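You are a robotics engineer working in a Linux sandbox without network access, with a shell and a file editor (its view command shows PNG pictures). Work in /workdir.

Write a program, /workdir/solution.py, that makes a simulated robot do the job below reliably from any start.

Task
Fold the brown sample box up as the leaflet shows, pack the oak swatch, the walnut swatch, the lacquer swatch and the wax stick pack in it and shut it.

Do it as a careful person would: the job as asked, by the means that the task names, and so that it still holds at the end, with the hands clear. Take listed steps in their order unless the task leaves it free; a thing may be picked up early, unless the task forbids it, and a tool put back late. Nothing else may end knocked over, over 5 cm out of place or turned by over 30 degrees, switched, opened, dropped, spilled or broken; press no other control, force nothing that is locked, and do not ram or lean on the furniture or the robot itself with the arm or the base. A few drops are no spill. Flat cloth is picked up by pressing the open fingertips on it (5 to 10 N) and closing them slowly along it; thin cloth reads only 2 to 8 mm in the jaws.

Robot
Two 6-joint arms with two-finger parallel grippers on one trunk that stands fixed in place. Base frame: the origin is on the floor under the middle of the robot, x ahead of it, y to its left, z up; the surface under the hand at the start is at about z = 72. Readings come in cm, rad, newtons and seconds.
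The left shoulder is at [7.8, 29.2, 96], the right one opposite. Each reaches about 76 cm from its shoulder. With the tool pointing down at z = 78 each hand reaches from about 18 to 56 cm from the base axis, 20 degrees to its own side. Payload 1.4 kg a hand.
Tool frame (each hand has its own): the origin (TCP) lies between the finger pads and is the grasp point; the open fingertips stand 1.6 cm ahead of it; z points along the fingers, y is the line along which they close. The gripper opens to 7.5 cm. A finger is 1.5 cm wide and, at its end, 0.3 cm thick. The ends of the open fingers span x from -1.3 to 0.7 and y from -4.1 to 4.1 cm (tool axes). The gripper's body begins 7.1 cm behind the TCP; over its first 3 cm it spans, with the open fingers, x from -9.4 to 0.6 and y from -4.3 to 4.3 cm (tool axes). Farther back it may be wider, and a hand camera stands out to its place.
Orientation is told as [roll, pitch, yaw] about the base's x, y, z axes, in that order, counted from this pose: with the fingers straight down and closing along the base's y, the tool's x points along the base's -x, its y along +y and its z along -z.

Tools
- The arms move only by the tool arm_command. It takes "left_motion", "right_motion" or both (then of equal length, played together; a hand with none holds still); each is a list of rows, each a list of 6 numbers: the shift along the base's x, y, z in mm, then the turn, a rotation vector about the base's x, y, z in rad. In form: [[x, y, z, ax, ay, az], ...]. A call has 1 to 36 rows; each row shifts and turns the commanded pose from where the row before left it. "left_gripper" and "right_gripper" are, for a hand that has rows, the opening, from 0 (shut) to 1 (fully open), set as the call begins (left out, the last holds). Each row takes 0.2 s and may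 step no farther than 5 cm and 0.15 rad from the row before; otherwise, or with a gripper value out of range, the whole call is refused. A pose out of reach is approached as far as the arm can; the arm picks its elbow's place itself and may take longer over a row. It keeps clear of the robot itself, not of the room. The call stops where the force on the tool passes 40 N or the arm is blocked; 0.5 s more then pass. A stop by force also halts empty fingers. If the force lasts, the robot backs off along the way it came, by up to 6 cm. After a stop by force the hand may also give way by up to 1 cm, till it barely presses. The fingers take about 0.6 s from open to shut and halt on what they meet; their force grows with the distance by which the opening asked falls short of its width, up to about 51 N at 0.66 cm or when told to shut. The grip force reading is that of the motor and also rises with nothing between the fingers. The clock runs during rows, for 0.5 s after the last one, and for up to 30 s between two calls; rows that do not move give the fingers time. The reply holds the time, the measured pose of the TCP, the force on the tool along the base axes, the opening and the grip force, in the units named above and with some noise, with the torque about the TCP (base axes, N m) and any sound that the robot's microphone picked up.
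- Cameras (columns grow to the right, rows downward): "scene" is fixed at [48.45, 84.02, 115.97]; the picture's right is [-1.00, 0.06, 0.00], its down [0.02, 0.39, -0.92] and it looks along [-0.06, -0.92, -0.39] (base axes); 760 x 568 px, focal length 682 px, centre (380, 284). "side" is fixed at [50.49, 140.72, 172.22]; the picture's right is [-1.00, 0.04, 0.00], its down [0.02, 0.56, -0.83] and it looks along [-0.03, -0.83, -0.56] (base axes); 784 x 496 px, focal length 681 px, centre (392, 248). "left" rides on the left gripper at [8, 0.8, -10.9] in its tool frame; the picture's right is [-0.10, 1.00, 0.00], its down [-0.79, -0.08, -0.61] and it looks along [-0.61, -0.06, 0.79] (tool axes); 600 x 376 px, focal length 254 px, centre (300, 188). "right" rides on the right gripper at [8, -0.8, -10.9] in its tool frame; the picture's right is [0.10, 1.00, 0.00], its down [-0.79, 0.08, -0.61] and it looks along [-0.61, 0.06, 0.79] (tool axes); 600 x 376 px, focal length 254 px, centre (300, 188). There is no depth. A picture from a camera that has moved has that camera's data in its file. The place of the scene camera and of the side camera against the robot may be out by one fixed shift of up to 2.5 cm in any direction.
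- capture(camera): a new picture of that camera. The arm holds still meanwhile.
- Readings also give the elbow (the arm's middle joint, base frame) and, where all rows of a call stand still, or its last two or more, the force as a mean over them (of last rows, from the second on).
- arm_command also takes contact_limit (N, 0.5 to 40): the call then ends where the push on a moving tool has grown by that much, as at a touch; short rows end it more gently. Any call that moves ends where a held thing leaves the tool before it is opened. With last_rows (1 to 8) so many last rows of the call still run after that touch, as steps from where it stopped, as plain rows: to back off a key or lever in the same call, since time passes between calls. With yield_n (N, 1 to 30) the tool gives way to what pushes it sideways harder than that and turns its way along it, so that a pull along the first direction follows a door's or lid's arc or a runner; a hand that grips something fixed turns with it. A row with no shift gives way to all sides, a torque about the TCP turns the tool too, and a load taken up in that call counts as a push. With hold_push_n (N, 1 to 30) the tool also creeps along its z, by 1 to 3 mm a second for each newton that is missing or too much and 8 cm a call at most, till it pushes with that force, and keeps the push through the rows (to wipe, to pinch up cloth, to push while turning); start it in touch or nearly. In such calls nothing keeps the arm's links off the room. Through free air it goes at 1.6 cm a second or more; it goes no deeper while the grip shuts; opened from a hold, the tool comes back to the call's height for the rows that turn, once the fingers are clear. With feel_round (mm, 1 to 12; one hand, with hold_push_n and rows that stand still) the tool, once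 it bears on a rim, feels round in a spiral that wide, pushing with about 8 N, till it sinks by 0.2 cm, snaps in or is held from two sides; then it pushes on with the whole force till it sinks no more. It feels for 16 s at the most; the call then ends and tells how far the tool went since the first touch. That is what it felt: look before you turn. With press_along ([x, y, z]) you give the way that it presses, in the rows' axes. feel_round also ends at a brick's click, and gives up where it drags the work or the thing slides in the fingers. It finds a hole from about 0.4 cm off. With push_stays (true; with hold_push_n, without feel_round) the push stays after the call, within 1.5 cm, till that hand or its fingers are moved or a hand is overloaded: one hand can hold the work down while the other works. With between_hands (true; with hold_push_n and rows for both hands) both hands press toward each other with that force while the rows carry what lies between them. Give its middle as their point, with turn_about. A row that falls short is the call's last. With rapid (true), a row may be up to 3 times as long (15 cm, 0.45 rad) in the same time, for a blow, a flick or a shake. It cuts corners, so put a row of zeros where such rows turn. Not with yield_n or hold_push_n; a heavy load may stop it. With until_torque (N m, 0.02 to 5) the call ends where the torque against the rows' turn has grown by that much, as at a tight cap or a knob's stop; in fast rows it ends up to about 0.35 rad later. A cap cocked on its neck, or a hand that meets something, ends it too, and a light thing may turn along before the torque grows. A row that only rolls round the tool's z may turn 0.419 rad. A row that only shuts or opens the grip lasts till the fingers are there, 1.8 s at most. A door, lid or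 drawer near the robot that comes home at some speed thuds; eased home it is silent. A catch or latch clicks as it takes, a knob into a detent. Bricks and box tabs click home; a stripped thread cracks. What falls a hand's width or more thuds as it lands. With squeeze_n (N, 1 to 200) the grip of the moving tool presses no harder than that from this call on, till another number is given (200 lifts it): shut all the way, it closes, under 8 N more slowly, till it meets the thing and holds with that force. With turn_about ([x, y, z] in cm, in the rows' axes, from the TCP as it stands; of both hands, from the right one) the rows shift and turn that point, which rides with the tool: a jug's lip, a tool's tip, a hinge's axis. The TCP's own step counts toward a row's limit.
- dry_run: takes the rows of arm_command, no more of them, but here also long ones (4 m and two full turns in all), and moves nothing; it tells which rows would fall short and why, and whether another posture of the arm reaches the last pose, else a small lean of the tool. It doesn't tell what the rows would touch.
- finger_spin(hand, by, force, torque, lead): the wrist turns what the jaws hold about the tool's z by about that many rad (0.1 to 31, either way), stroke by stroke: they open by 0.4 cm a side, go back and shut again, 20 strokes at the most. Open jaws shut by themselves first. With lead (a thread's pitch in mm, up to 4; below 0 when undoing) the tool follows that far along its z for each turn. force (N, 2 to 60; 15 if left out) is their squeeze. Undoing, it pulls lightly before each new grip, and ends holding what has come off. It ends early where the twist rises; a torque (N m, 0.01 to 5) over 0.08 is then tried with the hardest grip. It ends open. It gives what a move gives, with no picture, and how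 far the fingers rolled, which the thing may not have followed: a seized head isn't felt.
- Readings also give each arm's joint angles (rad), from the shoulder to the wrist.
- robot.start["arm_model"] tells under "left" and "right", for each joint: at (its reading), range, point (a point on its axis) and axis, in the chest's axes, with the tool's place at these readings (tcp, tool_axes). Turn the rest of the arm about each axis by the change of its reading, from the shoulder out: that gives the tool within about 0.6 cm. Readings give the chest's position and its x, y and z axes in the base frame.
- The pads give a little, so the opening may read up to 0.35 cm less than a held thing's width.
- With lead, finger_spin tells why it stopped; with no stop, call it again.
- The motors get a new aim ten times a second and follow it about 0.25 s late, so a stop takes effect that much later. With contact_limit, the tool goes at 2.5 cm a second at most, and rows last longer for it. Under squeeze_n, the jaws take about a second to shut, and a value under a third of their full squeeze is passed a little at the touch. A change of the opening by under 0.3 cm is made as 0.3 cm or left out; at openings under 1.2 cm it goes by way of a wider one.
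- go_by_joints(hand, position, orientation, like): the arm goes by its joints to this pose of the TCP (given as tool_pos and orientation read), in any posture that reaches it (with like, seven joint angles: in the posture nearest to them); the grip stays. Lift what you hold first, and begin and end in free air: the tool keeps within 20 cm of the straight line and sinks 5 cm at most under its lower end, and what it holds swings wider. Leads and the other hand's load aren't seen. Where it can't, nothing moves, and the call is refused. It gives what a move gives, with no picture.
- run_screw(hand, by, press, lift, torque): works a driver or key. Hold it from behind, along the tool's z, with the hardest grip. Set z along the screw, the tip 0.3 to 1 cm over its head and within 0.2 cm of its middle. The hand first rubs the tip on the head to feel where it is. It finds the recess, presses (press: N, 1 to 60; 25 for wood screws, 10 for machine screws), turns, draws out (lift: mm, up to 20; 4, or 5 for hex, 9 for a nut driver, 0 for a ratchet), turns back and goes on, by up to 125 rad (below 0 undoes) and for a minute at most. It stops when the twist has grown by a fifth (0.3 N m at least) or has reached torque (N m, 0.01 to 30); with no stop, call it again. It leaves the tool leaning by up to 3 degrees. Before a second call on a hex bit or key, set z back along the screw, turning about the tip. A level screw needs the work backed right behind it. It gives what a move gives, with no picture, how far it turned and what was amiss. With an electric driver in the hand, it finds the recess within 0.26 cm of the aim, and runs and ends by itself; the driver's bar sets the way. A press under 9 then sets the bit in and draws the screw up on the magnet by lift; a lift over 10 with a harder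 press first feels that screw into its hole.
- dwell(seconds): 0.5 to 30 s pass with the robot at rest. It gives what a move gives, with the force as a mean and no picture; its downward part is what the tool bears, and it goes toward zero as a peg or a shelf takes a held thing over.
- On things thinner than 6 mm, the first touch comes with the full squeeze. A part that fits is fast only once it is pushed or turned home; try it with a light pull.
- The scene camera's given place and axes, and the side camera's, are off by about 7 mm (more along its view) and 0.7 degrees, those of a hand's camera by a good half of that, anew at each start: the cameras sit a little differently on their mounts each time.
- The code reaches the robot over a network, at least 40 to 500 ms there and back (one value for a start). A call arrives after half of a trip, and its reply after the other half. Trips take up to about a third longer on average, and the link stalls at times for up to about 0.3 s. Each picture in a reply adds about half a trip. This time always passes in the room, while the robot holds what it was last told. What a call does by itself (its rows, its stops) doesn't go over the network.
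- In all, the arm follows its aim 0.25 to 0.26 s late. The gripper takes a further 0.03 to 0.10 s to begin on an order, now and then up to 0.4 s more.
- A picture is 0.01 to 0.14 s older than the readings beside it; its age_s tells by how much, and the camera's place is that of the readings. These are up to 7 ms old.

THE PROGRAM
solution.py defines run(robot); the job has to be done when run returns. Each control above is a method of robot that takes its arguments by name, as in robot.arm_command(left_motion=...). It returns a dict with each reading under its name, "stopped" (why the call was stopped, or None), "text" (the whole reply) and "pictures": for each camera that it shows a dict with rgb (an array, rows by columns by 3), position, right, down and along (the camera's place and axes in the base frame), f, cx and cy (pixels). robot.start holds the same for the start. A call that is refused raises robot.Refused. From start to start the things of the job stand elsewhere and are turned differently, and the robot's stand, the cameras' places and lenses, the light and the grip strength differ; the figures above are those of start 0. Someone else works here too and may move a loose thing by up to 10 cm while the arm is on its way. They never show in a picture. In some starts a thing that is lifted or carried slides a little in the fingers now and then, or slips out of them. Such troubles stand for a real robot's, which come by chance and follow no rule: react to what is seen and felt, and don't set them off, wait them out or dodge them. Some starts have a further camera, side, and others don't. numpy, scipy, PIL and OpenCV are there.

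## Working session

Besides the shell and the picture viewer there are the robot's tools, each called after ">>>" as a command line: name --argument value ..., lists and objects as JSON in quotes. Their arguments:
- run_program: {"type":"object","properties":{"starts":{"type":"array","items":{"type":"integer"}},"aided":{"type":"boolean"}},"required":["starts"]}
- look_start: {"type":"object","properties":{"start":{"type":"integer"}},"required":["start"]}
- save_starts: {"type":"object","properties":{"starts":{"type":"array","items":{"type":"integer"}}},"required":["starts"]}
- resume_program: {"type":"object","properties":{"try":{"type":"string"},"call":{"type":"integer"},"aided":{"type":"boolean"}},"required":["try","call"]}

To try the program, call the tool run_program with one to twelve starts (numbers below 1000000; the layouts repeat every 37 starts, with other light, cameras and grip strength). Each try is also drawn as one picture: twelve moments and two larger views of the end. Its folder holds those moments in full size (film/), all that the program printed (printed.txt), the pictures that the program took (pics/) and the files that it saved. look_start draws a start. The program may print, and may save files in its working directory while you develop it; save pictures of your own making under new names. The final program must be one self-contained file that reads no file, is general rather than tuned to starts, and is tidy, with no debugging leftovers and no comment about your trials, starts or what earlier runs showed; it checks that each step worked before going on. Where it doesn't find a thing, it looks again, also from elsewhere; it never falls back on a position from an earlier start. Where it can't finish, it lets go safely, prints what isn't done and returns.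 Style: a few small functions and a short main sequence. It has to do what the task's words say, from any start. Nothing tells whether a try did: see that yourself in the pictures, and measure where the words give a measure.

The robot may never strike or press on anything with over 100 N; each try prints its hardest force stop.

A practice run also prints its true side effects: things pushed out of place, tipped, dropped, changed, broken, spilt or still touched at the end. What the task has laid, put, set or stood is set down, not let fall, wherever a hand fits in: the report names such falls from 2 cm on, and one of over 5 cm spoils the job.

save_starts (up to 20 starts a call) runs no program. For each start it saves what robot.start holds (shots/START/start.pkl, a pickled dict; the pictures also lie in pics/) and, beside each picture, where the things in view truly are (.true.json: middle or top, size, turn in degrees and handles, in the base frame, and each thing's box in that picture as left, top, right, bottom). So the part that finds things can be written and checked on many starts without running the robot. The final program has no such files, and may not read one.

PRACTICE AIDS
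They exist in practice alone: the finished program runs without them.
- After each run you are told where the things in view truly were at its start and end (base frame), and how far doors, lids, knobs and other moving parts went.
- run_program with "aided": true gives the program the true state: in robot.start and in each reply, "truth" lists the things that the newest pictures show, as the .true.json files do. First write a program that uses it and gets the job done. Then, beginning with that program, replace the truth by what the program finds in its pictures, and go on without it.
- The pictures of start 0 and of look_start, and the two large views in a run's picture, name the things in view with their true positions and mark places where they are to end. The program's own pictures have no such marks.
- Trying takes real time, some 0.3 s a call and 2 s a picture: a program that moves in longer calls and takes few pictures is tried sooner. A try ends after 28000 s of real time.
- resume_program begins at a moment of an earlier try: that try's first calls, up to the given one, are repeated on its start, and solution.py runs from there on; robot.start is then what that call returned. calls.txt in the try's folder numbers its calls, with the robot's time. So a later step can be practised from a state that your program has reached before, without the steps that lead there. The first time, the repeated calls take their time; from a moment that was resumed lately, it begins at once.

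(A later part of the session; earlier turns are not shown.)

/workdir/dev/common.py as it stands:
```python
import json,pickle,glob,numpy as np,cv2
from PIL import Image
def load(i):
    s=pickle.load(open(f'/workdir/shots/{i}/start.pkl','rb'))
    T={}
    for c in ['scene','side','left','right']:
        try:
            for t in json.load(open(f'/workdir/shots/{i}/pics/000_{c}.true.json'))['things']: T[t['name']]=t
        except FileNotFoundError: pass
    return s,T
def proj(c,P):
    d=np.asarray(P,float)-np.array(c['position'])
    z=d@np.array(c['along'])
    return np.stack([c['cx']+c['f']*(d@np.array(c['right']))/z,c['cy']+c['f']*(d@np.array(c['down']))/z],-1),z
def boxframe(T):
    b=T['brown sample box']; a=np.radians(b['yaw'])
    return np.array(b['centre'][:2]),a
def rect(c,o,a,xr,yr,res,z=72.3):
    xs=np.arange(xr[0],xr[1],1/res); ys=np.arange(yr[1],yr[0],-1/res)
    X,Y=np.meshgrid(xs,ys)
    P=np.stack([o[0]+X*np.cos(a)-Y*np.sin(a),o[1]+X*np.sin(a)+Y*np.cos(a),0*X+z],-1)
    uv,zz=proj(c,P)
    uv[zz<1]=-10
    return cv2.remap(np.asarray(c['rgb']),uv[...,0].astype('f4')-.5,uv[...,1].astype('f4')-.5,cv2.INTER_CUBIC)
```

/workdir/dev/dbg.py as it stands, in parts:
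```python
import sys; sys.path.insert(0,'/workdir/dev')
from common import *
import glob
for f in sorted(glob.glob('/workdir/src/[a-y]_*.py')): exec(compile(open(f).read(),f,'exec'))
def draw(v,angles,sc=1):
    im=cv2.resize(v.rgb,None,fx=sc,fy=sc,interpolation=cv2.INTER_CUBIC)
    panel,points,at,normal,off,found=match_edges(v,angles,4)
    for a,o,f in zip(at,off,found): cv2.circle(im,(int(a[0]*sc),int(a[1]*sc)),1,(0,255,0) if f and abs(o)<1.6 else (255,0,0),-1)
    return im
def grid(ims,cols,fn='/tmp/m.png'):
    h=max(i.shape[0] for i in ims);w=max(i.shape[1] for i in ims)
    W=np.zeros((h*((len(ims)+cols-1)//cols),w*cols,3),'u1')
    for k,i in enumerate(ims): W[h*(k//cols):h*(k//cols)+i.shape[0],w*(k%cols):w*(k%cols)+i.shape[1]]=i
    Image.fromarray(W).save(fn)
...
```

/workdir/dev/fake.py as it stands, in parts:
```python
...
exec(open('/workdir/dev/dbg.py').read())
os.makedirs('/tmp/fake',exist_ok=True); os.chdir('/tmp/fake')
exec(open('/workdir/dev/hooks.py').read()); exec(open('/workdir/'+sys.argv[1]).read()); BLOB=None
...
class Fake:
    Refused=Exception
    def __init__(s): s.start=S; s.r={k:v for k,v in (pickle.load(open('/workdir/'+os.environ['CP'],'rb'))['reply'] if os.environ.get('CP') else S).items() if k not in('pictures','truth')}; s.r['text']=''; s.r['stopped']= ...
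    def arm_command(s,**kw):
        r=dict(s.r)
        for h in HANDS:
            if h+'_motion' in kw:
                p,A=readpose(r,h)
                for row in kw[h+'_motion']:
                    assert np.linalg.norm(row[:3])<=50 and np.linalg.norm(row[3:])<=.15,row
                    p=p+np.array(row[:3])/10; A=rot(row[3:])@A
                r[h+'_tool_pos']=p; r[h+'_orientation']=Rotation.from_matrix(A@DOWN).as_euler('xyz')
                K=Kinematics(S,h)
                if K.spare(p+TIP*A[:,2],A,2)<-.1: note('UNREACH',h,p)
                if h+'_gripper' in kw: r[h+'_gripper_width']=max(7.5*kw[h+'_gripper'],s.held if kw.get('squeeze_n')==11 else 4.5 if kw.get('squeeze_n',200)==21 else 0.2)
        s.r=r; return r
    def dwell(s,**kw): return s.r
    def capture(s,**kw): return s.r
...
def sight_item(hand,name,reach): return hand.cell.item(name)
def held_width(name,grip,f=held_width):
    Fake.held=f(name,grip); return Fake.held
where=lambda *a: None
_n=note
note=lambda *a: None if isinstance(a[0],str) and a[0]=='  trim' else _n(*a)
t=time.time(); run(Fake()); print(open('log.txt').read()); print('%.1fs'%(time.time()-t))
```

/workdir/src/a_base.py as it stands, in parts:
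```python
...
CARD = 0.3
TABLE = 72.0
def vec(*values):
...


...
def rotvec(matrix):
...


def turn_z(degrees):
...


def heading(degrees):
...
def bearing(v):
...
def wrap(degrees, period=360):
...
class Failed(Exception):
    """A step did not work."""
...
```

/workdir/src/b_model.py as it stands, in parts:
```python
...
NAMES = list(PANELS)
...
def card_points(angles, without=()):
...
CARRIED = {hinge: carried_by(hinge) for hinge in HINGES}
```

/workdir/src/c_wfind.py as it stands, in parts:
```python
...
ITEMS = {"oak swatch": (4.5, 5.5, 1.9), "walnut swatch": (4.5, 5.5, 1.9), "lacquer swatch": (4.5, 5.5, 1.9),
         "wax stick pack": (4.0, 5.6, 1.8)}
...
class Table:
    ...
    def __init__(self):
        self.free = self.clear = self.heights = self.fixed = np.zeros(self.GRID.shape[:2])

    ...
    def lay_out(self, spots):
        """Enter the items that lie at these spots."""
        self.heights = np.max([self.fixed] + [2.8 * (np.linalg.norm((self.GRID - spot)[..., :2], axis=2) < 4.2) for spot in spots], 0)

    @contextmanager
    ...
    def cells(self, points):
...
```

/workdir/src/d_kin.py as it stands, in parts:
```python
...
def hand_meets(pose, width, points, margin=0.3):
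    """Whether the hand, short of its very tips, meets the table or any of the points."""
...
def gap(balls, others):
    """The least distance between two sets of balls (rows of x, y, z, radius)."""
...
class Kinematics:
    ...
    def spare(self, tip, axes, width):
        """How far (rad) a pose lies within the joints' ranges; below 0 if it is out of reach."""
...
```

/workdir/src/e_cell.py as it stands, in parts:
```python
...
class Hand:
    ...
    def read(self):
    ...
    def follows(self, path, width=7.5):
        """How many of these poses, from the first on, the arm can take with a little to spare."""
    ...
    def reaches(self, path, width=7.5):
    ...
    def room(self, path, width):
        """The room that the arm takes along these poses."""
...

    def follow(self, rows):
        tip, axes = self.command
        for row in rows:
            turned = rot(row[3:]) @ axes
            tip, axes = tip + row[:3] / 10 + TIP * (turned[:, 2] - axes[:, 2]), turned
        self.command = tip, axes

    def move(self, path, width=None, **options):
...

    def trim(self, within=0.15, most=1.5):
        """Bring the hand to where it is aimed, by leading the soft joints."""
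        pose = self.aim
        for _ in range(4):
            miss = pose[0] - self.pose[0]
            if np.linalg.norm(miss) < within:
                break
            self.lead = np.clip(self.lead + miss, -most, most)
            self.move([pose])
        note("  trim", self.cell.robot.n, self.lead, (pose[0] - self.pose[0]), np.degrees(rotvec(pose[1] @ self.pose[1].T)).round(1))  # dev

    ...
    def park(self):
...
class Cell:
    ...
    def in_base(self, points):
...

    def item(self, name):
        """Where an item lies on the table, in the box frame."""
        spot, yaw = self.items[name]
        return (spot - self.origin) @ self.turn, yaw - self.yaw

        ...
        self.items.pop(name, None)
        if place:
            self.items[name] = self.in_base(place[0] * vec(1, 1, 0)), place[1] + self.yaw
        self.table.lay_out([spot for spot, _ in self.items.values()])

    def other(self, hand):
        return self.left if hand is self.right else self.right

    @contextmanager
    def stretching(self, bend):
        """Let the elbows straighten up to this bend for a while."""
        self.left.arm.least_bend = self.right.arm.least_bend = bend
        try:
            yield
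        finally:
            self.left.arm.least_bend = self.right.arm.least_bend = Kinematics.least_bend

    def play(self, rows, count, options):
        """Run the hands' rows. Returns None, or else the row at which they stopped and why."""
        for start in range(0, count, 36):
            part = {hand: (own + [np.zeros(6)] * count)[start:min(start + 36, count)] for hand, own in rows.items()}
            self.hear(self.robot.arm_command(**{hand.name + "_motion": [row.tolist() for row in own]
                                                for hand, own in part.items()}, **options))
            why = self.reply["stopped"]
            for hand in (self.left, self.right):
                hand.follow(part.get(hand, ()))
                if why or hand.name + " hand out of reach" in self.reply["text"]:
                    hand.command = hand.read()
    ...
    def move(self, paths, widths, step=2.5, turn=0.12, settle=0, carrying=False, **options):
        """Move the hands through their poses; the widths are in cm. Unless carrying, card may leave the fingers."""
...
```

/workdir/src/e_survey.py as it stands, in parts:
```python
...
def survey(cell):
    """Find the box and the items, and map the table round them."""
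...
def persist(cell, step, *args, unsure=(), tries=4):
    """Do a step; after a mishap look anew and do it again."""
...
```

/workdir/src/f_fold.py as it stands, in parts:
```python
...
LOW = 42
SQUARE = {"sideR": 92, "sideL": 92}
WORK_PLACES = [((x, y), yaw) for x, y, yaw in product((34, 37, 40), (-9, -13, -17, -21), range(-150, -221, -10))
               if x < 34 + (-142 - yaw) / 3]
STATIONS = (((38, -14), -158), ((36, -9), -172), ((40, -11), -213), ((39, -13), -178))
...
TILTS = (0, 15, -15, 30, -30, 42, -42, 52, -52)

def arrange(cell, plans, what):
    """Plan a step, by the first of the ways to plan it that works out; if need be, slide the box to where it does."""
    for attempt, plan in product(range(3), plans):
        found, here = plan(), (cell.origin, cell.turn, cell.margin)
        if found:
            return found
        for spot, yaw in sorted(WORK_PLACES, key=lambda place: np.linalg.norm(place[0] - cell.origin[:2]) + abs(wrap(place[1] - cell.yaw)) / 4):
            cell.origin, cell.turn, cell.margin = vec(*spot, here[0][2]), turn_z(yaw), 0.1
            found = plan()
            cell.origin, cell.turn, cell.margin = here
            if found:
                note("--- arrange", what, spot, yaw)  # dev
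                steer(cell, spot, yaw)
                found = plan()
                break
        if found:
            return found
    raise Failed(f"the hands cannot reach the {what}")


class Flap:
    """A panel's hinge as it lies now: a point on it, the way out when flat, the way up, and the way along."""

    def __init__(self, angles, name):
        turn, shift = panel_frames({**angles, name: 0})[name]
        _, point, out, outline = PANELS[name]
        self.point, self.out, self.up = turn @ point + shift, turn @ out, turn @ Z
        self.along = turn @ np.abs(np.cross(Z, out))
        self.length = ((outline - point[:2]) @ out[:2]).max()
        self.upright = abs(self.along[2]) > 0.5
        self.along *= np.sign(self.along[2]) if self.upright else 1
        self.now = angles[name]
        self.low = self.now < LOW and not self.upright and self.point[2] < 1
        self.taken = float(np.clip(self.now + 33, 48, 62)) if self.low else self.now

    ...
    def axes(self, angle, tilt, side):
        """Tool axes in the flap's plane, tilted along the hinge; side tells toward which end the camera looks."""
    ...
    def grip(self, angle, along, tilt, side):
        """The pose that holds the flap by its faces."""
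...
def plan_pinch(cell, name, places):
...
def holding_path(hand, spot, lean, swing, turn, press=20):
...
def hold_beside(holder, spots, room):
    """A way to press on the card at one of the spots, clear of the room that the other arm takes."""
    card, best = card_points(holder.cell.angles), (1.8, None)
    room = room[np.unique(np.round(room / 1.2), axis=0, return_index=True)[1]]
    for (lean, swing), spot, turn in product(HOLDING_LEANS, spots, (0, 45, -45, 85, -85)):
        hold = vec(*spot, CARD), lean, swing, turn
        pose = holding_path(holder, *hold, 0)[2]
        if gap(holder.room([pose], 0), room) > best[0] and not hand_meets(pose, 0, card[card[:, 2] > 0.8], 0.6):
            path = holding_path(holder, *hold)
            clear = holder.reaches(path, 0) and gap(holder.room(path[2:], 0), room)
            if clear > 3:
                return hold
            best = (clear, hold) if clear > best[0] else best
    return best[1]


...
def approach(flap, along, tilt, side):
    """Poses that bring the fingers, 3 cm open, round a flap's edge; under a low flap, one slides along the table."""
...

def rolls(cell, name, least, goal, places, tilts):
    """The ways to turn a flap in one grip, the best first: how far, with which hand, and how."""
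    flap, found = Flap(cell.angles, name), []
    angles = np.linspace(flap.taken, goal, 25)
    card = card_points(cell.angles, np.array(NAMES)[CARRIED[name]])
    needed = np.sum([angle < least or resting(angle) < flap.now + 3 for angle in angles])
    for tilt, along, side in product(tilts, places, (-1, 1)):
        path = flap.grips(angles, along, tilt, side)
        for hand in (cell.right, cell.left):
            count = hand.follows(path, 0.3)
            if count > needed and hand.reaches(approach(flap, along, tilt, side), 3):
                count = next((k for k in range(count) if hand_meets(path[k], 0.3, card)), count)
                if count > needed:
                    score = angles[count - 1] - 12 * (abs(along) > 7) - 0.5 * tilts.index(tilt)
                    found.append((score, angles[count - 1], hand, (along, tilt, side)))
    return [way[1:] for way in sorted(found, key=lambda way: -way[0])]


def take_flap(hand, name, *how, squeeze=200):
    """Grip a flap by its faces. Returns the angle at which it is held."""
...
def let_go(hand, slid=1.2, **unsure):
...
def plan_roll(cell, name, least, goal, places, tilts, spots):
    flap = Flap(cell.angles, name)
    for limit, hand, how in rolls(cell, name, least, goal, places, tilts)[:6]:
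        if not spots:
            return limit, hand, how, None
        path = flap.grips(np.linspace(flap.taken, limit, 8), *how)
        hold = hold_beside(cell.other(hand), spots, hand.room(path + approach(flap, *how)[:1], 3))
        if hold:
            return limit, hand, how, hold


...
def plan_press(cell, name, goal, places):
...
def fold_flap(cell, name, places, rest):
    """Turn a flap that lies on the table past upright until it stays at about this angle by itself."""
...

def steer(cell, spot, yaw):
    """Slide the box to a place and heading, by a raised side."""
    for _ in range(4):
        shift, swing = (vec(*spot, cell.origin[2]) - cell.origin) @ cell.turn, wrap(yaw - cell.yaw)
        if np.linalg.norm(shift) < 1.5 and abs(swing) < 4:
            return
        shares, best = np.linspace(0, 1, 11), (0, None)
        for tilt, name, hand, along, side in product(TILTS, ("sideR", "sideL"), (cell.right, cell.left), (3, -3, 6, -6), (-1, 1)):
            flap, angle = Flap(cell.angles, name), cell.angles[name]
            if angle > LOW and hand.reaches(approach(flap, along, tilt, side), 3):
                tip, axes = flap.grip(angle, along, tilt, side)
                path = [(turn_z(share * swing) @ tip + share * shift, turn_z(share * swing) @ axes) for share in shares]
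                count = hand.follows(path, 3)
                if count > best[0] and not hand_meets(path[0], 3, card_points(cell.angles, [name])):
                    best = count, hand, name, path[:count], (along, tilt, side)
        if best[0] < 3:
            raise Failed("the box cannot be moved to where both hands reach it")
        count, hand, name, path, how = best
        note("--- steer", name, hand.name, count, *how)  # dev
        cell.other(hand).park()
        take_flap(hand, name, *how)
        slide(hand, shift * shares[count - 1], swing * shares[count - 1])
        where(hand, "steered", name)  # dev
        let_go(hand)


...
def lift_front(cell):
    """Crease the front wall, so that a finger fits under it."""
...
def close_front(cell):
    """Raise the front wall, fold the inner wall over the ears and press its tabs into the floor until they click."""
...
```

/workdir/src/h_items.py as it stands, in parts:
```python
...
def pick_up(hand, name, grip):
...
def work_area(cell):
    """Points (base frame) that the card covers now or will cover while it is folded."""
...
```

```bash
cd /workdir && python3 - <<'EOF'
import re
p='src/f_fold.py'; s=open(p).read()
a=s.index('def arrange('); b=s.index('class Flap')
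s=s[:a]+'''def work_place(cell, plan):
    """The nearest place for the box at which a plan works out."""
    here, card = (cell.origin, cell.turn, cell.margin), card_points(cell.angles)[::9]
    try:
        for spot, yaw in sorted(WORK_PLACES, key=lambda place: np.linalg.norm(place[0] - here[0][:2]) + abs(wrap(place[1] - bearing(here[1][:, 0]))) / 4):
            cell.origin, cell.turn, cell.margin = vec(*spot, TABLE), turn_z(yaw), 0.1
            if cell.supported(np.zeros(3), 4) and cell.table.clear[cell.table.cells(cell.in_base(card))].min() > -2 and plan():
                return spot, yaw
    finally:
        cell.origin, cell.turn, cell.margin = here


def arrange(cell, plans, what):
    """Plan a step, by the first of the ways to plan it that works out; if need be, slide the box to where it does."""
    for plan in plans:
        found = plan()
        for _ in range(2):
            place = not found and max(cell.angles[side] for side in SIDES) > LOW and work_place(cell, plan)
            if not place:
                break
            note("--- arrange", what, *place)  # dev
            steer(cell, *place)
            found = plan()
        if found:
            return found
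    raise Failed(f"the hands cannot reach the {what}")


'''+s[b:]
a=s.index('def steer('); b=s.index('def follow(')
s=s[:a]+'''def sliding_way(cell, shift, swing):
    """Shifts and turns that lead the box to this shift and turn, in a bow round what stands on the table."""
    card, table = card_points(cell.angles)[::9], cell.table

    def way(bow):
        return [(share * shift + np.sin(np.pi * share) * bow, share * swing) for share in np.linspace(0, 1, 11)]

    def cost(bow):
        return np.linalg.norm(bow) + sum(max(1 - table.clear[table.cells(cell.in_base(card @ turn_z(turn).T + place))].min(), 0)
                                         + 3 * (not cell.supported(place, 4)) for place, turn in way(bow))

    return way(min((size * heading(toward) for size in (0, 4, 8) for toward in range(0, 360, 45)), key=cost))


def sliding_path(pose, way):
    """The poses that take the gripped box along a way; the pads and the card give by a few degrees."""
    return [(turn_z(swing) @ pose[0] + shift + 0.2 * Z, turn_z(swing + np.clip(swing, -4, 4)) @ pose[1]) for shift, swing in way]


def plan_slide(cell, way):
    """The grip on a side that takes the box farthest along a way."""
    best = 2, None
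    for tilt, name, hand, along, side in product(TILTS, SIDES, (cell.right, cell.left), (3, -3, 6, -6), (-1, 1)):
        flap = Flap(cell.angles, name)
        if best[0] < len(way) and flap.now > LOW and hand.reaches(approach(flap, along, tilt, side), 3):
            pose = flap.grip(flap.now, along, tilt, side)
            count = hand.follows(sliding_path(pose, way), 3)
            if count > best[0] and not hand_meets(pose, 3, card_points(cell.angles, [name])):
                best = count, (hand, name, (along, tilt, side), way[1:count])
    return best[1]


def slide(hand, way):
    cell, (tip, axes) = hand.cell, hand.pose
    hand.move(sliding_path((tip, axes), way), step=1.2, turn=0.05, settle=1)
    hand.trim(0.6, 4, vec(1, 1, 0))
    turn = turn_z(np.degrees(rotvec(hand.pose[1] @ axes.T)[2]) - np.clip(way[-1][1], -4, 4))
    cell.origin, cell.turn = cell.in_base((hand.pose[0] - turn @ tip) * vec(1, 1, 0)), cell.turn @ turn
    hand.lead = np.zeros(3)
    hand.move([hand.pose], step=1.5)


def steer(cell, spot, yaw):
    """Slide the box to a place and heading, by a raised side."""
    for attempt in range(4):
        shift, swing = (vec(*spot, TABLE) - cell.origin) @ cell.turn * vec(1, 1, 0), wrap(yaw - cell.yaw)
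        if np.linalg.norm(shift) < 1.5 + attempt / 3 and abs(swing) < 4 + attempt:
            return
        plan = plan_slide(cell, sliding_way(cell, shift, swing))
        if not plan:
            raise Failed("the box cannot be moved to where both hands reach it")
        hand, name, how, way = plan
        note("--- steer", name, hand.name, len(way), *how, "to", spot, yaw, "bow", way[len(way) // 2][0] - shift * (len(way) // 2 + 1) / 10)  # dev
        cell.other(hand).park()
        take_flap(hand, name, *how)
        slide(hand, way)
        where(hand, "steered", name)  # dev
        let_go(hand)


'''+s[b:]
s=s.replace('''SQUARE = {"sideR": 92, "sideL": 92}''','''SIDES = ("sideR", "sideL")
SQUARE = dict.fromkeys(SIDES, 92)''')
s=s.replace('''(0, 45, -45, 85, -85)):
        hold = vec(*spot, CARD), lean, swing, turn
        pose = holding_path(holder, *hold, 0)[2]
        if gap(''','''(0, 45, -45, 85, -85)):
        hold = vec(*spot, CARD), lean, swing, turn
        pose = holding_path(holder, *hold, 0)[2]
        if holder.cell.supported(hold[0], 2) and gap(''')
open(p,'w').write(s)
p='src/e_cell.py'; s=open(p).read()
s=s.replace('''def trim(self, within=0.15, most=1.5):''','''def trim(self, within=0.15, most=1.5, weights=1):''').replace('''            miss = pose[0] - self.pose[0]
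''','''            miss = (pose[0] - self.pose[0]) * weights
''')
s=s.replace('''    def item(self, name):''','''    def supported(self, spot, margin):
        """Whether the table reaches this far round a spot of the box frame."""
        return self.table.free[self.table.cells(self.in_base(spot))] >= margin

    def item(self, name):''')
open(p,'w').write(s)
EOF
cat > src/i_main.py <<'EOF'


# ---- The job ----

SIDE_PLACES, INNER_PLACES, WING_PLACES, TUCK_PLACES = (2, -2, 5, -5), (4.7, -4.7, 0), (1.5, 4, -0.5), (0, 3, -3, 5, -5)


def clear_way(cell):
    """Put aside the items that lie where the card is or will be."""
    for name in sorted(cell.items, key=lambda name: cell.items[name][0][0]):
        if name in cell.items and cdist([cell.items[name][0][:2]], work_area(cell)[:, :2]).min() < 6:
            persist(cell, put_aside, name)


def move_box(cell, station):
    (x, y), yaw = STATIONS[station]
    x += max(6 - cell.table.free[cell.table.cells(vec(x, y))], 0)
    persist(cell, steer, (x, y), yaw)


def fold_up(cell, name, places, rest):
    persist(cell, fold_flap, name, places, rest, unsure=[name])


def first_side(cell):
    """The side that can be turned farthest where the blank lies; it then serves as a handle."""
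    def farthest(name):
        ways = rolls(cell, Flap({**cell.angles, name: 22}, name), 0, 155, SIDE_PLACES, TILTS)
        return ways[0][0] if ways and plan_pinch(cell, name, SIDE_PLACES) else 0

    return max(SIDES, key=farthest)


def fold_sides(cell):
    first = first_side(cell)
    fold_up(cell, first, SIDE_PLACES, 55)
    clear_way(cell)
    move_box(cell, 0)
    for name in SIDES:
        fold_up(cell, name, SIDE_PLACES, 92)


def fold_ears(cell):
    for station, names in ((1, ("bearR", "bearL", "fearL")), (2, ("fearR",))):
        move_box(cell, station)
        for name in names:
            persist(cell, fold_ear, name, unsure=[name])


def fold_front(cell):
    if cell.angles["inner"] < 70:
        fold_flap(cell, "inner", INNER_PLACES, 80)
    if cell.angles["front"] < 15:
        lift_front(cell)
    close_front(cell)


def fold_lid(cell):
    fold_up(cell, "wingL", WING_PLACES, 95)
    move_box(cell, 3)
    fold_up(cell, "tuck", TUCK_PLACES, 78)
    fold_up(cell, "wingR", WING_PLACES, 95)
    persist(cell, raise_lid, unsure=["back", "lid"])


def pack_all(cell):
    for name in ITEMS:
        persist(cell, pack, name, tries=6)


def do_job(cell):
    survey(cell)
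    clear_way(cell)
    fold_sides(cell)
    fold_ears(cell)
    persist(cell, fold_front, unsure=["front", "inner"])
    fold_lid(cell)
    pack_all(cell)
    persist(cell, shut_lid, unsure=["back", "lid"])
    cell.right.park()
    cell.left.park()
EOF
python3 - <<'EOF'
p='/workdir/src/f_fold.py'; s=open(p).read()
s=s.replace('''def rolls(cell, name, least, goal, places, tilts):
    """The ways to turn a flap in one grip, the best first: how far, with which hand, and how."""
    flap, found = Flap(cell.angles, name), []
    angles = np.linspace(flap.taken, goal, 25)
    card = card_points(cell.angles, np.array(NAMES)[CARRIED[name]])''','''def rolls(cell, flap, least, goal, places, tilts):
    """The ways to turn a flap in one grip, the best first: how far, with which hand, and how."""
    angles, found = np.linspace(flap.taken, goal, 25), []
    card = card_points(cell.angles, np.array(NAMES)[CARRIED[flap.name]])''')
s=s.replace("rolls(cell, name, least, goal, places, tilts)[:6]","rolls(cell, flap, least, goal, places, tilts)[:6]")
s=s.replace("        self.now = angles[name]\n","        self.name, self.now = name, angles[name]\n")
open(p,'w').write(s)
p='/workdir/dev/fake.py'; s=open(p).read()
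s=s.replace("s.held if kw.get('squeeze_n')==11 else","s.held if kw.get('squeeze_n')==11 else 1.5 if kw.get('squeeze_n')==14 else")
s=s.replace("    Refused=Exception\n","    Refused=Exception; held=4.5\n")
s=s.replace("def dwell(s,**kw): return s.r","def dwell(s,**kw): return dict(s.r,text='click' if kw['seconds']==4 else '')")
s=s.replace("""def held_width(name,grip,f=held_width):
    Fake.held=f(name,grip); return Fake.held""","""def pick_up(hand,name,grip,f=pick_up):
    Fake.held=held_width(name,grip); return f(hand,name,grip)""")
s=s.replace("os.makedirs('/tmp/fake',exist_ok=True); os.chdir('/tmp/fake')","os.makedirs('/tmp/fake/'+sys.argv[2],exist_ok=True); os.chdir('/tmp/fake/'+sys.argv[2])")
s=s.replace("('  trim')","('  trim')").replace("a[0]=='  trim'","a[0] in('  trim','TXT','  felt','  miss')")
open(p,'w').write(s)
EOF
cat > dev/x19.py <<'EOF'
def job(robot):
    do_job(Cell(robot)); note('FINISHED',robot.n)
EOF
time python3 dev/fake.py dev/x19.py 17 | cut -c1-170
```

```text
--- pinch sideL right 2 1
--- roll sideL 93.22 left -5 -15 -1
--- steer sideL left 10 -3 -42 -1 to (38, -14) -158 bow [0.0,0.0,0.0]
--- pinch sideR right 5 -1
--- arrange sideR (40, -13) -200
--- steer sideL left 2 -3 -52 -1 to (40, -13) -200 bow [0.0,0.0,0.0]
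!!! FAILED 45 fold_flap sideR (2, -2, 5, -5) 92 the box cannot be moved to where both hands reach it
--- arrange sideR (40, -13) -200
!!! FAILED 47 fold_flap sideR (2, -2, 5, -5) 92 the box cannot be moved to where both hands reach it
--- arrange sideR (40, -13) -200
!!! FAILED 49 fold_flap sideR (2, -2, 5, -5) 92 the box cannot be moved to where both hands reach it
UNREACH left [53.17,12.52,87.4]
--- arrange sideR (40, -13) -200
!!! FAILED 51 fold_flap sideR (2, -2, 5, -5) 92 the box cannot be moved to where both hands reach it
^^^^^^^^^^^^^^^^^^^^
  File "/workdir/src/e_survey.py", line 67, in persist
    return step(cell, *args)
  File "/workdir/src/f_fold.py", line 307, in fold_flap
    roll_flap(cell, name, 105, min(goal, 155), places)
    ~~~~~~~~~^^^^^^^^^^^^^^^^^^^^^^^^^^^^^^^^^^^^^^^^^
  File "/workdir/src/f_fold.py", line 232, in roll_flap
    limit, hand, how, hold = arrange(cell, [partial(plan_roll, cell, name, least, goal, places, tilts, spots) for least in (enough, 0)], name)
                             ~~~~~~~^^^^^^^^^^^^^^^^^^^^^^^^^^^^^^^^^^^^^^^^^^^^^^^^^^^^^^^^^^^^^^^^^^^^^^^^^^^^^^^^^^^^^^^^^^^^^^^^^^^^^^^^^^
  File "/workdir/src/f_fold.py", line 35, in arrange
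    steer(cell, *place)
    ~~~~~^^^^^^^^^^^^^^
  File "/workdir/src/f_fold.py", line 377, in steer
    raise Failed("the box cannot be moved to where both hands reach it")
Failed: the box cannot be moved to where both hands reach it

END 

5.4s
real	0m5.960s
user	0m6.095s
sys	0m0.062s
```

```bash
cd /workdir && cat > dev/map4.py <<'EOF'
# map4.py "angles dict" "expr"  env XS YS YAWS ; empty table
exec(open('/workdir/dev/dbg.py').read())
note=lambda *a: None
class R: pass
S,T=load(17); r=R(); r.start=S; c=Cell(r); c.table.free=c.table.free+50; c.table.clear=c.table.clear+50
c.angles.update(eval(sys.argv[1])); c.margin=float(os.environ.get('M',.06))
XS=eval(os.environ.get('XS','range(34,49,3)')); YS=eval(os.environ.get('YS','(-8,-14,-20)')); YAWS=eval(os.environ.get('YAWS','range(-110,-221,-10)'))
def rl(n,a,pl=SIDE_PLACES):
    w=rolls(c,Flap({**c.angles,n:a},n),0,155,pl,TILTS); return '%d%s'%(w[0][0],w[0][1].name[0]) if w else '-'
def pi(n,pl=SIDE_PLACES):
    p=plan_pinch(c,n,pl); return p[0].name[0] if p else '-'
def pr(n,a,goal,pl=SIDE_PLACES):
    old=c.angles[n]; c.angles[n]=a; p=plan_press(c,n,goal,pl); c.angles[n]=old; return p[0].name[0].upper() if p else '-'
for y in YS:
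    print('y',y,' '.join('%8d'%w for w in YAWS))
    for x in XS:
        out=[]
        for yaw in YAWS:
            c.origin=vec(x,y,72); c.turn=turn_z(yaw); out.append('%8s'%eval(sys.argv[2]))
        print('x %2d '%x,*out)
EOF
(python3 dev/map4.py "{}" "pi('sideR')+rl('sideR',20)+pr('sideR',75,156)" > /tmp/a.txt &  python3 dev/map4.py "{}" "pi('sideL')+rl('sideL',20)+pr('sideL',75,156)" > /tmp/b.txt; wait); cat /tmp/a.txt /tmp/b.txt
```

```text
Traceback (most recent call last):
  File "/workdir/dev/map4.py", line 6, in <module>
    c.angles.update(eval(sys.argv[1])); c.margin=float(os.environ.get('M',.06))
                                                       ^^
NameError: name 'os' is not defined. Did you forget to import 'os'?
Traceback (most recent call last):
  File "/workdir/dev/map4.py", line 6, in <module>
    c.angles.update(eval(sys.argv[1])); c.margin=float(os.environ.get('M',.06))
                                                       ^^
NameError: name 'os' is not defined. Did you forget to import 'os'?
```

```bash
cd /workdir && sed -i '1i import os' dev/dbg.py && time (python3 dev/map4.py "{}" "pi('sideR')+rl('sideR',20)+pr('sideR',75,156)" > /tmp/a.txt &  python3 dev/map4.py "{}" "pi('sideL')+rl('sideL',20)+pr('sideL',75,156)" > /tmp/b.txt; wait); cat /tmp/a.txt /tmp/b.txt
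```

```text
y -8     -110     -120     -130     -140     -150     -160     -170     -180     -190     -200     -210     -220
x 34    r138rR   r129rR   r125rR   -125rR      --R      --R      --R      --R      --R      r-R      r-R   r116lR
x 37    r150rR   r138rR   r125rR   r121rR   r125rR      l-R      l-R      l-R      r-R      r-R   r121lR   r116lR
x 40    r150rR   r142rR   r133rR   r125rR   r125rR   r125rR      r-R      r-R      r-R   r125lR   r116rR   r155rR
x 43    r146rR   r138rR   r150lR   r155l-   r133l-   r129r-   r133rR   r138rR   r133lR   r125rR   r155rR   r155rR
x 46    r146r-   r150lR   r155l-   r155l-   -150l-   r146l-   r138l-   r138l-   r142r-   r150rR   r155rR   r155rR
y -14     -110     -120     -130     -140     -150     -160     -170     -180     -190     -200     -210     -220
x 34    r146rR   r133rR   r129rR   -125rR      --R      --R      --R      --R      --R      --R      r-R   r112lR
x 37    r150rR   r146rR   r129rR   r125rR   r125rR      --R      --R      --R      r-R      r-R   r116lR   r116rR
x 40    r150rR   r142rR   r138rR   r129rR   r125rR   r125rR      --R      r-R      r-R   r121lR   r129rR   r155rR
x 43    r150rR   r150rR   r142rR   r133rR   r125rR   r129rR   r133rR   r138rR   r129lR   r133rR   r150rR   r155rR
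x 46    r150rR   r146rR   r138rR   r133l-   r150l-   r133l-   r138l-   r133rR   r142rR   r150rR   r150rR   r155rR
y -20     -110     -120     -130     -140     -150     -160     -170     -180     -190     -200     -210     -220
x 34    r155rR   r142rR   r129rR   r125rR      --R      --R      --R      --R      --R      --R      r-R   r104lR
x 37    r155rR   r155rR   r133rR   r125rR   r125rR      --R      --R      --R      --R      r-R   r108lR   r125rR
x 40    r155rR   r150rR   r146rR   r133rR   r129rR   r125rR      r-R      r-R      r-R   r116lR   r129rR   r155rR
x 43    r155rR   r150rR   r150rR   r138rR   r129rR   r129rR   r133rR   r138rR   r121rR   r133rR   r150rR   r155rR
x 46    r155rR   r150rR   r146rR   r138rR   r133rR   r133l-   r138l-   r133rR   r138rR   r146rR   r150rR   r155rR
y -8     -110     -120     -130     -140     -150     -160     -170     -180     -190     -200     -210     -220
x 34    r150lR   r155lR   r155lR   r155lR   r155lR   r150lR   r138lR      r-R   r138rR   r146rR   r155rR   r155rR
x 37    r150lR   r155lR   r155lR   r155lR   r155lR   r150lR   r138lR      r-R      r-R   r146rR   r155rR   r155rR
x 40    r150lR   r155lR   r155lR   -155lR   -150lR   r138lR      r-R      r-R      r-R   r133rR   r150rR   r155rR
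x 43    -150lR   r155lR   -155lR   -155lR   -150lR   -138lR      --R      r-R      --R      r-R   r146rR   r155rR
x 46    -150lR   -155lR   -155lR   -150lR   -138lR      --R      --R      --R      --R      --R   -133rR   r150rR
y -14     -110     -120     -130     -140     -150     -160     -170     -180     -190     -200     -210     -220
x 34    r138rR   r150lR   r155lR   r155lR   r150lR   r150lR   r138lR      r-R   r138rR   r138rR   r155rR   r155rR
x 37    r146lR   r150lR   r155lR   r155lR   r155lR   r150lR      r-R      r-R      r-R   r138rR   r150rR   r155rR
x 40    r146lR   r150lR   r155lR   r155lR   r150lR   r138lR      r-R      r-R      r-R      r-R   r142rR   r155rR
x 43    r146lR   r150lR   r155lR   r155lR   -150lR      --R      r-R      r-R      r-R      r-R   r133rR   r150rR
x 46    r146lR   r150lR   r155lR   -150lR   -138lR      --R      --R      --R      r-R      --R      r-R   r146rR
y -20     -110     -120     -130     -140     -150     -160     -170     -180     -190     -200     -210     -220
x 34    r146rR   r138rR   r150lR   r150lR   r150lR   r146lR      r-R      r-R   r133rR   r138rR   r146rR   r155rR
x 37    r146rR   r142lR   r150lR   r155lR   r150lR   r138lR      r-R      r-R      r-R   r133rR   r138rR   r155rR
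x 40    r146rR   r146lR   r150lR   r155lR   r150lR   r138lR      r-R      r-R      r-R      r-R   r138rR   r146rR
x 43    r138rR   r146lR   r150lR   r150lR   r138lR      r-R      r-R      r-R      r-R      r-R      r-R   r146rR
x 46    r142rR   r142lR   r150lR   r150lR   r138lR      --R      --R      --R      r-R      r-R      r-R   r133rR
real	0m25.152s
user	0m45.973s
sys	0m0.105s
```

```bash
cd /workdir && python3 - <<'EOF'
p='src/f_fold.py'; s=open(p).read()
a=s.index('def work_place('); b=s.index('def arrange(')
s=s[:a]+'''def work_place(cell, plan):
    """The nearest place to which the box can be slid so that a plan works out."""
    card = card_points(cell.angles)[::9]
    for spot, yaw in sorted(WORK_PLACES, key=lambda place: np.linalg.norm(place[0] - cell.origin[:2]) + abs(wrap(place[1] - cell.yaw)) / 4):
        with cell.supposing(spot, yaw):
            fits = cell.supported(np.zeros(3), 4) and cell.room_round(card) > -1.5 and plan()
        if fits and len(plan_slide(cell, sliding_way(cell, spot, yaw))[0]) > 6:
            return spot, yaw


'''+s[b:]
a=s.index('def sliding_way('); b=s.index('def sliding_path(')
s=s[:a]+'''def sliding_way(cell, spot, yaw):
    """Shifts and turns (box frame) that lead the box to a place and heading, in a bow round what stands on the table."""
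    shift, swing = (vec(*spot, TABLE) - cell.origin) @ cell.turn * vec(1, 1, 0), wrap(yaw - cell.yaw)
    card = card_points(cell.angles)[::9]

    def way(bow):
        return [(share * shift + np.sin(np.pi * share) * bow, share * swing) for share in np.linspace(0, 1, 11)]

    def cost(bow):
        return np.linalg.norm(bow) + sum(max(1 - cell.room_round(card @ turn_z(turn).T + place), 0) + 3 * (not cell.supported(place, 4))
                                         for place, turn in way(bow))

    return way(min((size * heading(toward) for size in (0, 4, 8) for toward in range(0, 360, 45)), key=cost))


'''+s[b:]
a=s.index('def plan_slide('); b=s.index('def slide(')
s=s[:a]+'''def plan_slide(cell, way):
    """The grip on a side that takes the box farthest along a way, after that part of the way."""
    best = [], None, None, None
    for tilt, name, hand, along, side in product(TILTS, SIDES, (cell.right, cell.left), (3, -3, 6, -6), (-1, 1)):
        flap = Flap(cell.angles, name)
        if len(best[0]) < len(way) and flap.now > LOW and hand.reaches(approach(flap, along, tilt, side), 3):
            pose = flap.grip(flap.now, along, tilt, side)
            count = hand.follows(sliding_path(pose, way), 3)
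            if count > len(best[0]) and not hand_meets(pose, 3, card_points(cell.angles, [name])):
                best = way[:count], hand, name, (along, tilt, side)
    return best


'''+s[b:]
a=s.index('        shift, swing = (vec(*spot, TABLE) - cell.origin) @ cell.turn * vec(1, 1, 0), wrap(yaw - cell.yaw)\n        if np'); b=s.index('        cell.other(hand).park()\n        take_flap(hand, name, *how)\n        slide(')
s=s[:a]+'''        if np.linalg.norm(spot - cell.origin[:2]) < 1.5 + attempt / 3 and abs(wrap(yaw - cell.yaw)) < 4 + attempt:
            return
        way, hand, name, how = plan_slide(cell, sliding_way(cell, spot, yaw))
        if len(way) < 3:
            raise Failed("the box cannot be moved to where both hands reach it")
        note("--- steer", name, hand.name, len(way), *how, "to", spot, yaw, "room", min(cell.room_round(card_points(cell.angles) @ turn_z(t).T + p) for p, t in way))  # dev
'''+s[b:]
s=s.replace("slide(hand, way)\n        where","slide(hand, way[1:])\n        where")
a=s.index('WORK_PLACES ='); b=s.index('UPRIGHT')
s=s[:a]+'''WORK_PLACES = list(product(product((34, 37, 40, 43), (-9, -13, -17, -21)), range(-120, -221, -10)))
STATIONS = (((36, -9), -172), ((40, -11), -213), ((39, -13), -178))
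'''+s[b:]
open(p,'w').write(s)
p='src/e_cell.py'; s=open(p).read()
s=s.replace('''    def item(self, name):''','''    def room_round(self, points):
        """How far these points of the box frame stay from all else on the table."""
        return self.table.room[self.table.cells(self.in_base(points))].min()

    def item(self, name):''')
s=s.replace('''    @contextmanager
    def stretching(''','''    @contextmanager
    def supposing(self, spot, yaw):
        """Plan for a while as if the box lay there, with more to spare."""
        here = self.origin, self.turn, self.margin
        self.origin, self.turn, self.margin = vec(*spot, TABLE), turn_z(yaw), 0.1
        try:
            yield
        finally:
            self.origin, self.turn, self.margin = here

    @contextmanager
    def stretching(''')
open(p,'w').write(s)
p='src/c_wfind.py'; s=open(p).read()
s=s.replace("self.free = self.clear = self.heights","self.free = self.clear = self.room = self.heights")
s=s.replace('''        self.heights = np.max([self.fixed] + [2.8 * (np.linalg.norm((self.GRID - spot)[..., :2], axis=2) < 4.2) for spot in spots], 0)
''','''        apart = np.min([np.linalg.norm((self.GRID - spot)[..., :2], axis=2) for spot in [*spots, -999 * X]], 0)
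        self.heights, self.room = np.maximum(self.fixed, 2.8 * (apart < 4.2)), np.minimum(self.clear, apart - 5.5)
''')
open(p,'w').write(s)
p='src/i_main.py'; s=open(p).read()
a=s.index('def fold_sides'); b=s.index('def fold_ears')
s=s[:a]+'''def fold_sides(cell):
    first = first_side(cell)
    for name in sorted(SIDES, key=lambda name: name != first) + [first]:
        fold_up(cell, name, SIDE_PLACES, 92)


'''+s[b:]
s=s.replace('((1, ("bearR", "bearL", "fearL")), (2, ("fearR",)))','((0, ("bearR", "bearL", "fearL")), (1, ("fearR",)))').replace("move_box(cell, 3)","move_box(cell, 2)")
open(p,'w').write(s)
EOF
time python3 dev/fake.py dev/x19.py 17 | cut -c1-170
```

```text
--- pinch sideL right 2 1
--- roll sideL 155.0 left 2 -30 -1
--- pinch sideR right 2 -1
--- roll sideR 133.54 right 5 -15 -1
--- press sideR right 155.93 2 1
--- steer sideR right 11 3 0 -1 to (36, -9) -172 room 1.41
--- roll bearR 150.0 right 0.0 90 1 [-5.0,-10.0,0.3] 12 0 45
--- roll bearL 150.0 right 0.0 75 -1 [-5.0,-10.0,0.3] 26 0 85
--- roll fearL 150.0 left 0.0 75 -1 [-5.0,10.0,0.3] 30 35 -85
--- steer sideR right 11 3 0 1 to (40, -11) -213 room 1.34
--- roll fearR 150.0 left 0.0 105 1 [-5.0,10.0,0.3] 12 0 -45
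--- pinch inner right 4.7 -1
--- roll inner 132.11 left 0 30 1
--- lift front left 0 15 1 [0.0,5.0,0.3] 26 0 -85
--- close front 2 35 1 [0.0,4.0,0.3] 26 0 -85 -4.5 24 135 65
--- pinch wingL right -0.5 1
--- roll wingL 155.0 right -0.5 0 1
--- steer sideR right 11 3 0 1 to (39, -13) -178 room 2.24
--- pinch tuck right 0 1
--- roll tuck 132.2 right 0 0 1
--- pinch wingR right 1.5 -1
--- arrange wingR (40, -13) -170
--- steer sideR right 11 3 0 -1 to (40, -13) -170 room 10.0
--- roll wingR 138.83 right 1.5 -30 1
--- press wingR right 161.02 1.5 1
--- raise right wingL 1.5 15 1 -35 [4.0,-1.0,0.3] 12 0 -45
--- carry oak swatch left 90 36 1 0 [-3.2,3.3,0.3] -180
  hazards left 1
--- carry walnut swatch left 90 30 1 0 [3.2,3.3,0.3] -180
--- carry lacquer swatch left 74 53 1 2.3 [-16.22,-28.62,0.0] -98.92
--- carry lacquer swatch left 90 22 1 0 [-3.2,-2.6,0.3] -180
--- carry wax stick pack left 76 46 1 1.2 [-11.7,-20.28,0.0] -112.55
--- carry wax stick pack left 90 12 1 0 [3.2,-2.6,0.3] -180
--- shut 30 75 0 [-0.0,0.47,-0.88] [1.0,0.0,0.0]
FINISHED 398
END 

8.1s
real	0m8.769s
user	0m8.753s
sys	0m0.181s
```

```bash
cd /workdir && cat > dev/dry <<'EOF'
#!/bin/bash
# dry xN.py starts... : offline dry tests, summary
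cd /workdir; f=$1; shift; export OMP_NUM_THREADS=1 OPENBLAS_NUM_THREADS=1
printf '%s\n' "$@" | xargs -P 2 -I{} sh -c "timeout 200 python3 dev/fake.py dev/$f {} > /tmp/fake/out{}.txt 2>&1"
for s in "$@"; do o=/tmp/fake/out$s.txt; echo "$s $(grep FINISHED $o) carry $(grep -c -e '--- carry' $o) steer $(grep -c -e '--- steer' $o) haz $(grep -c hazards $o) unr $(grep -c UNREACH $o) $(tail -1 $o) | $(grep -e '--- arrange' $o | cut -d' ' -f3 | tr '\n' ' ') | $(grep FAILED $o | head -1 | cut -c5-110)"; done
EOF
chmod +x dev/dry; time dev/dry x19.py $(seq 0 36)
```

```text
0 FINISHED 416 carry 7 steer 5 haz 1 unr 0 8.6s | sideR wingR  | 
1 FINISHED 424 carry 7 steer 4 haz 1 unr 0 8.1s | wingR  | 
2 FINISHED 435 carry 7 steer 5 haz 1 unr 0 9.0s | sideL wingR  | 
3 FINISHED 411 carry 6 steer 5 haz 2 unr 0 15.4s | sideL wingR  | FAILED 154 fold_front the hands cannot reach the inner
4  carry 2 steer 4 haz 1 unr 1 8.0s | wingR  | FAILED 325 pack walnut swatch the walnut swatch is out of reach
5  carry 0 steer 0 haz 0 unr 0 0.8s |  | FAILED 0 put_aside wax stick pack the wax stick pack is out of reach
6 FINISHED 395 carry 7 steer 4 haz 1 unr 0 15.5s | wingR  | FAILED 160 fold_front the hands cannot reach the inner
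7 FINISHED 407 carry 6 steer 5 haz 1 unr 0 14.6s | wingL wingR  | FAILED 149 fold_front the hands cannot reach the inner
8 FINISHED 412 carry 7 steer 4 haz 1 unr 0 8.6s | wingR  | 
9 FINISHED 386 carry 6 steer 4 haz 1 unr 0 14.2s | wingR  | FAILED 140 fold_front the hands cannot reach the inner
10 FINISHED 388 carry 5 steer 4 haz 2 unr 0 7.6s | wingR  | 
11 FINISHED 399 carry 6 steer 4 haz 1 unr 0 7.9s | wingR  | 
12 FINISHED 398 carry 6 steer 4 haz 1 unr 0 8.1s | wingR  | 
13 FINISHED 407 carry 7 steer 6 haz 3 unr 0 15.2s | bearL bearL front wingL wingR  | 
14 FINISHED 478 carry 6 steer 10 haz 1 unr 0 12.2s | sideR fearL fearR front front wingL wingR  | 
15 FINISHED 418 carry 6 steer 6 haz 1 unr 0 9.6s | sideL sideL wingR  | 
16  carry 1 steer 0 haz 0 unr 3 1.0s |  | FAILED 20 fold_flap sideL (2, -2, 5, -5) 92 the hands cannot reach the sideL
17 FINISHED 398 carry 6 steer 4 haz 1 unr 0 8.0s | wingR  | 
18 FINISHED 398 carry 6 steer 4 haz 1 unr 0 7.9s | wingR  | 
19  carry 0 steer 0 haz 0 unr 0 0.6s |  | FAILED 0 put_aside walnut swatch the walnut swatch is out of reach
20 FINISHED 408 carry 7 steer 4 haz 1 unr 0 8.2s | wingR  | 
21 FINISHED 407 carry 5 steer 6 haz 1 unr 0 8.8s | sideR inner wingR  | 
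22 FINISHED 391 carry 5 steer 4 haz 1 unr 0 13.2s | wingR  | FAILED 145 fold_front the hands cannot reach the inner
23 FINISHED 428 carry 8 steer 5 haz 1 unr 0 12.3s | wingR lid  | 
24 FINISHED 380 carry 6 steer 4 haz 1 unr 0 7.7s | wingR  | 
25  carry 2 steer 0 haz 0 unr 0 1.2s |  | FAILED 21 put_aside oak swatch the oak swatch is out of reach
26 FINISHED 485 carry 7 steer 9 haz 3 unr 0 12.4s | sideR sideR fearL fearR front wingR  | 
27 FINISHED 406 carry 6 steer 5 haz 4 unr 0 8.2s | sideR wingR  | 
28 FINISHED 413 carry 5 steer 5 haz 3 unr 0 8.1s | sideR wingR  | 
29 FINISHED 387 carry 6 steer 4 haz 2 unr 0 14.5s | wingR  | FAILED 148 fold_front the hands cannot reach the inner
30  carry 1 steer 0 haz 0 unr 2 1.0s |  | FAILED 14 put_aside wax stick pack the wax stick pack is out of reach
31 FINISHED 397 carry 6 steer 4 haz 2 unr 0 7.7s | wingR  | 
32 FINISHED 383 carry 6 steer 4 haz 1 unr 0 26.5s | wingR  | 
33  carry 1 steer 1 haz 0 unr 0 12.4s | bearR bearR bearR bearR bearR bearR bearR bearR bearR bearR bearR bearR bearR bearR bearR bearR bearR bearR  | FAILED 84 fold_ear bearR the hands cannot reach the bearR
34 FINISHED 458 carry 7 steer 8 haz 6 unr 0 26.2s | bearL fearL front wingL wingR  | 
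35 FINISHED 410 carry 7 steer 4 haz 1 unr 0 15.0s | wingR  | FAILED 156 fold_front the hands cannot reach the inner
36 FINISHED 396 carry 5 steer 5 haz 1 unr 0 8.2s | inner wingR  | 
real	3m20.827s
user	6m26.982s
sys	0m4.508s
```

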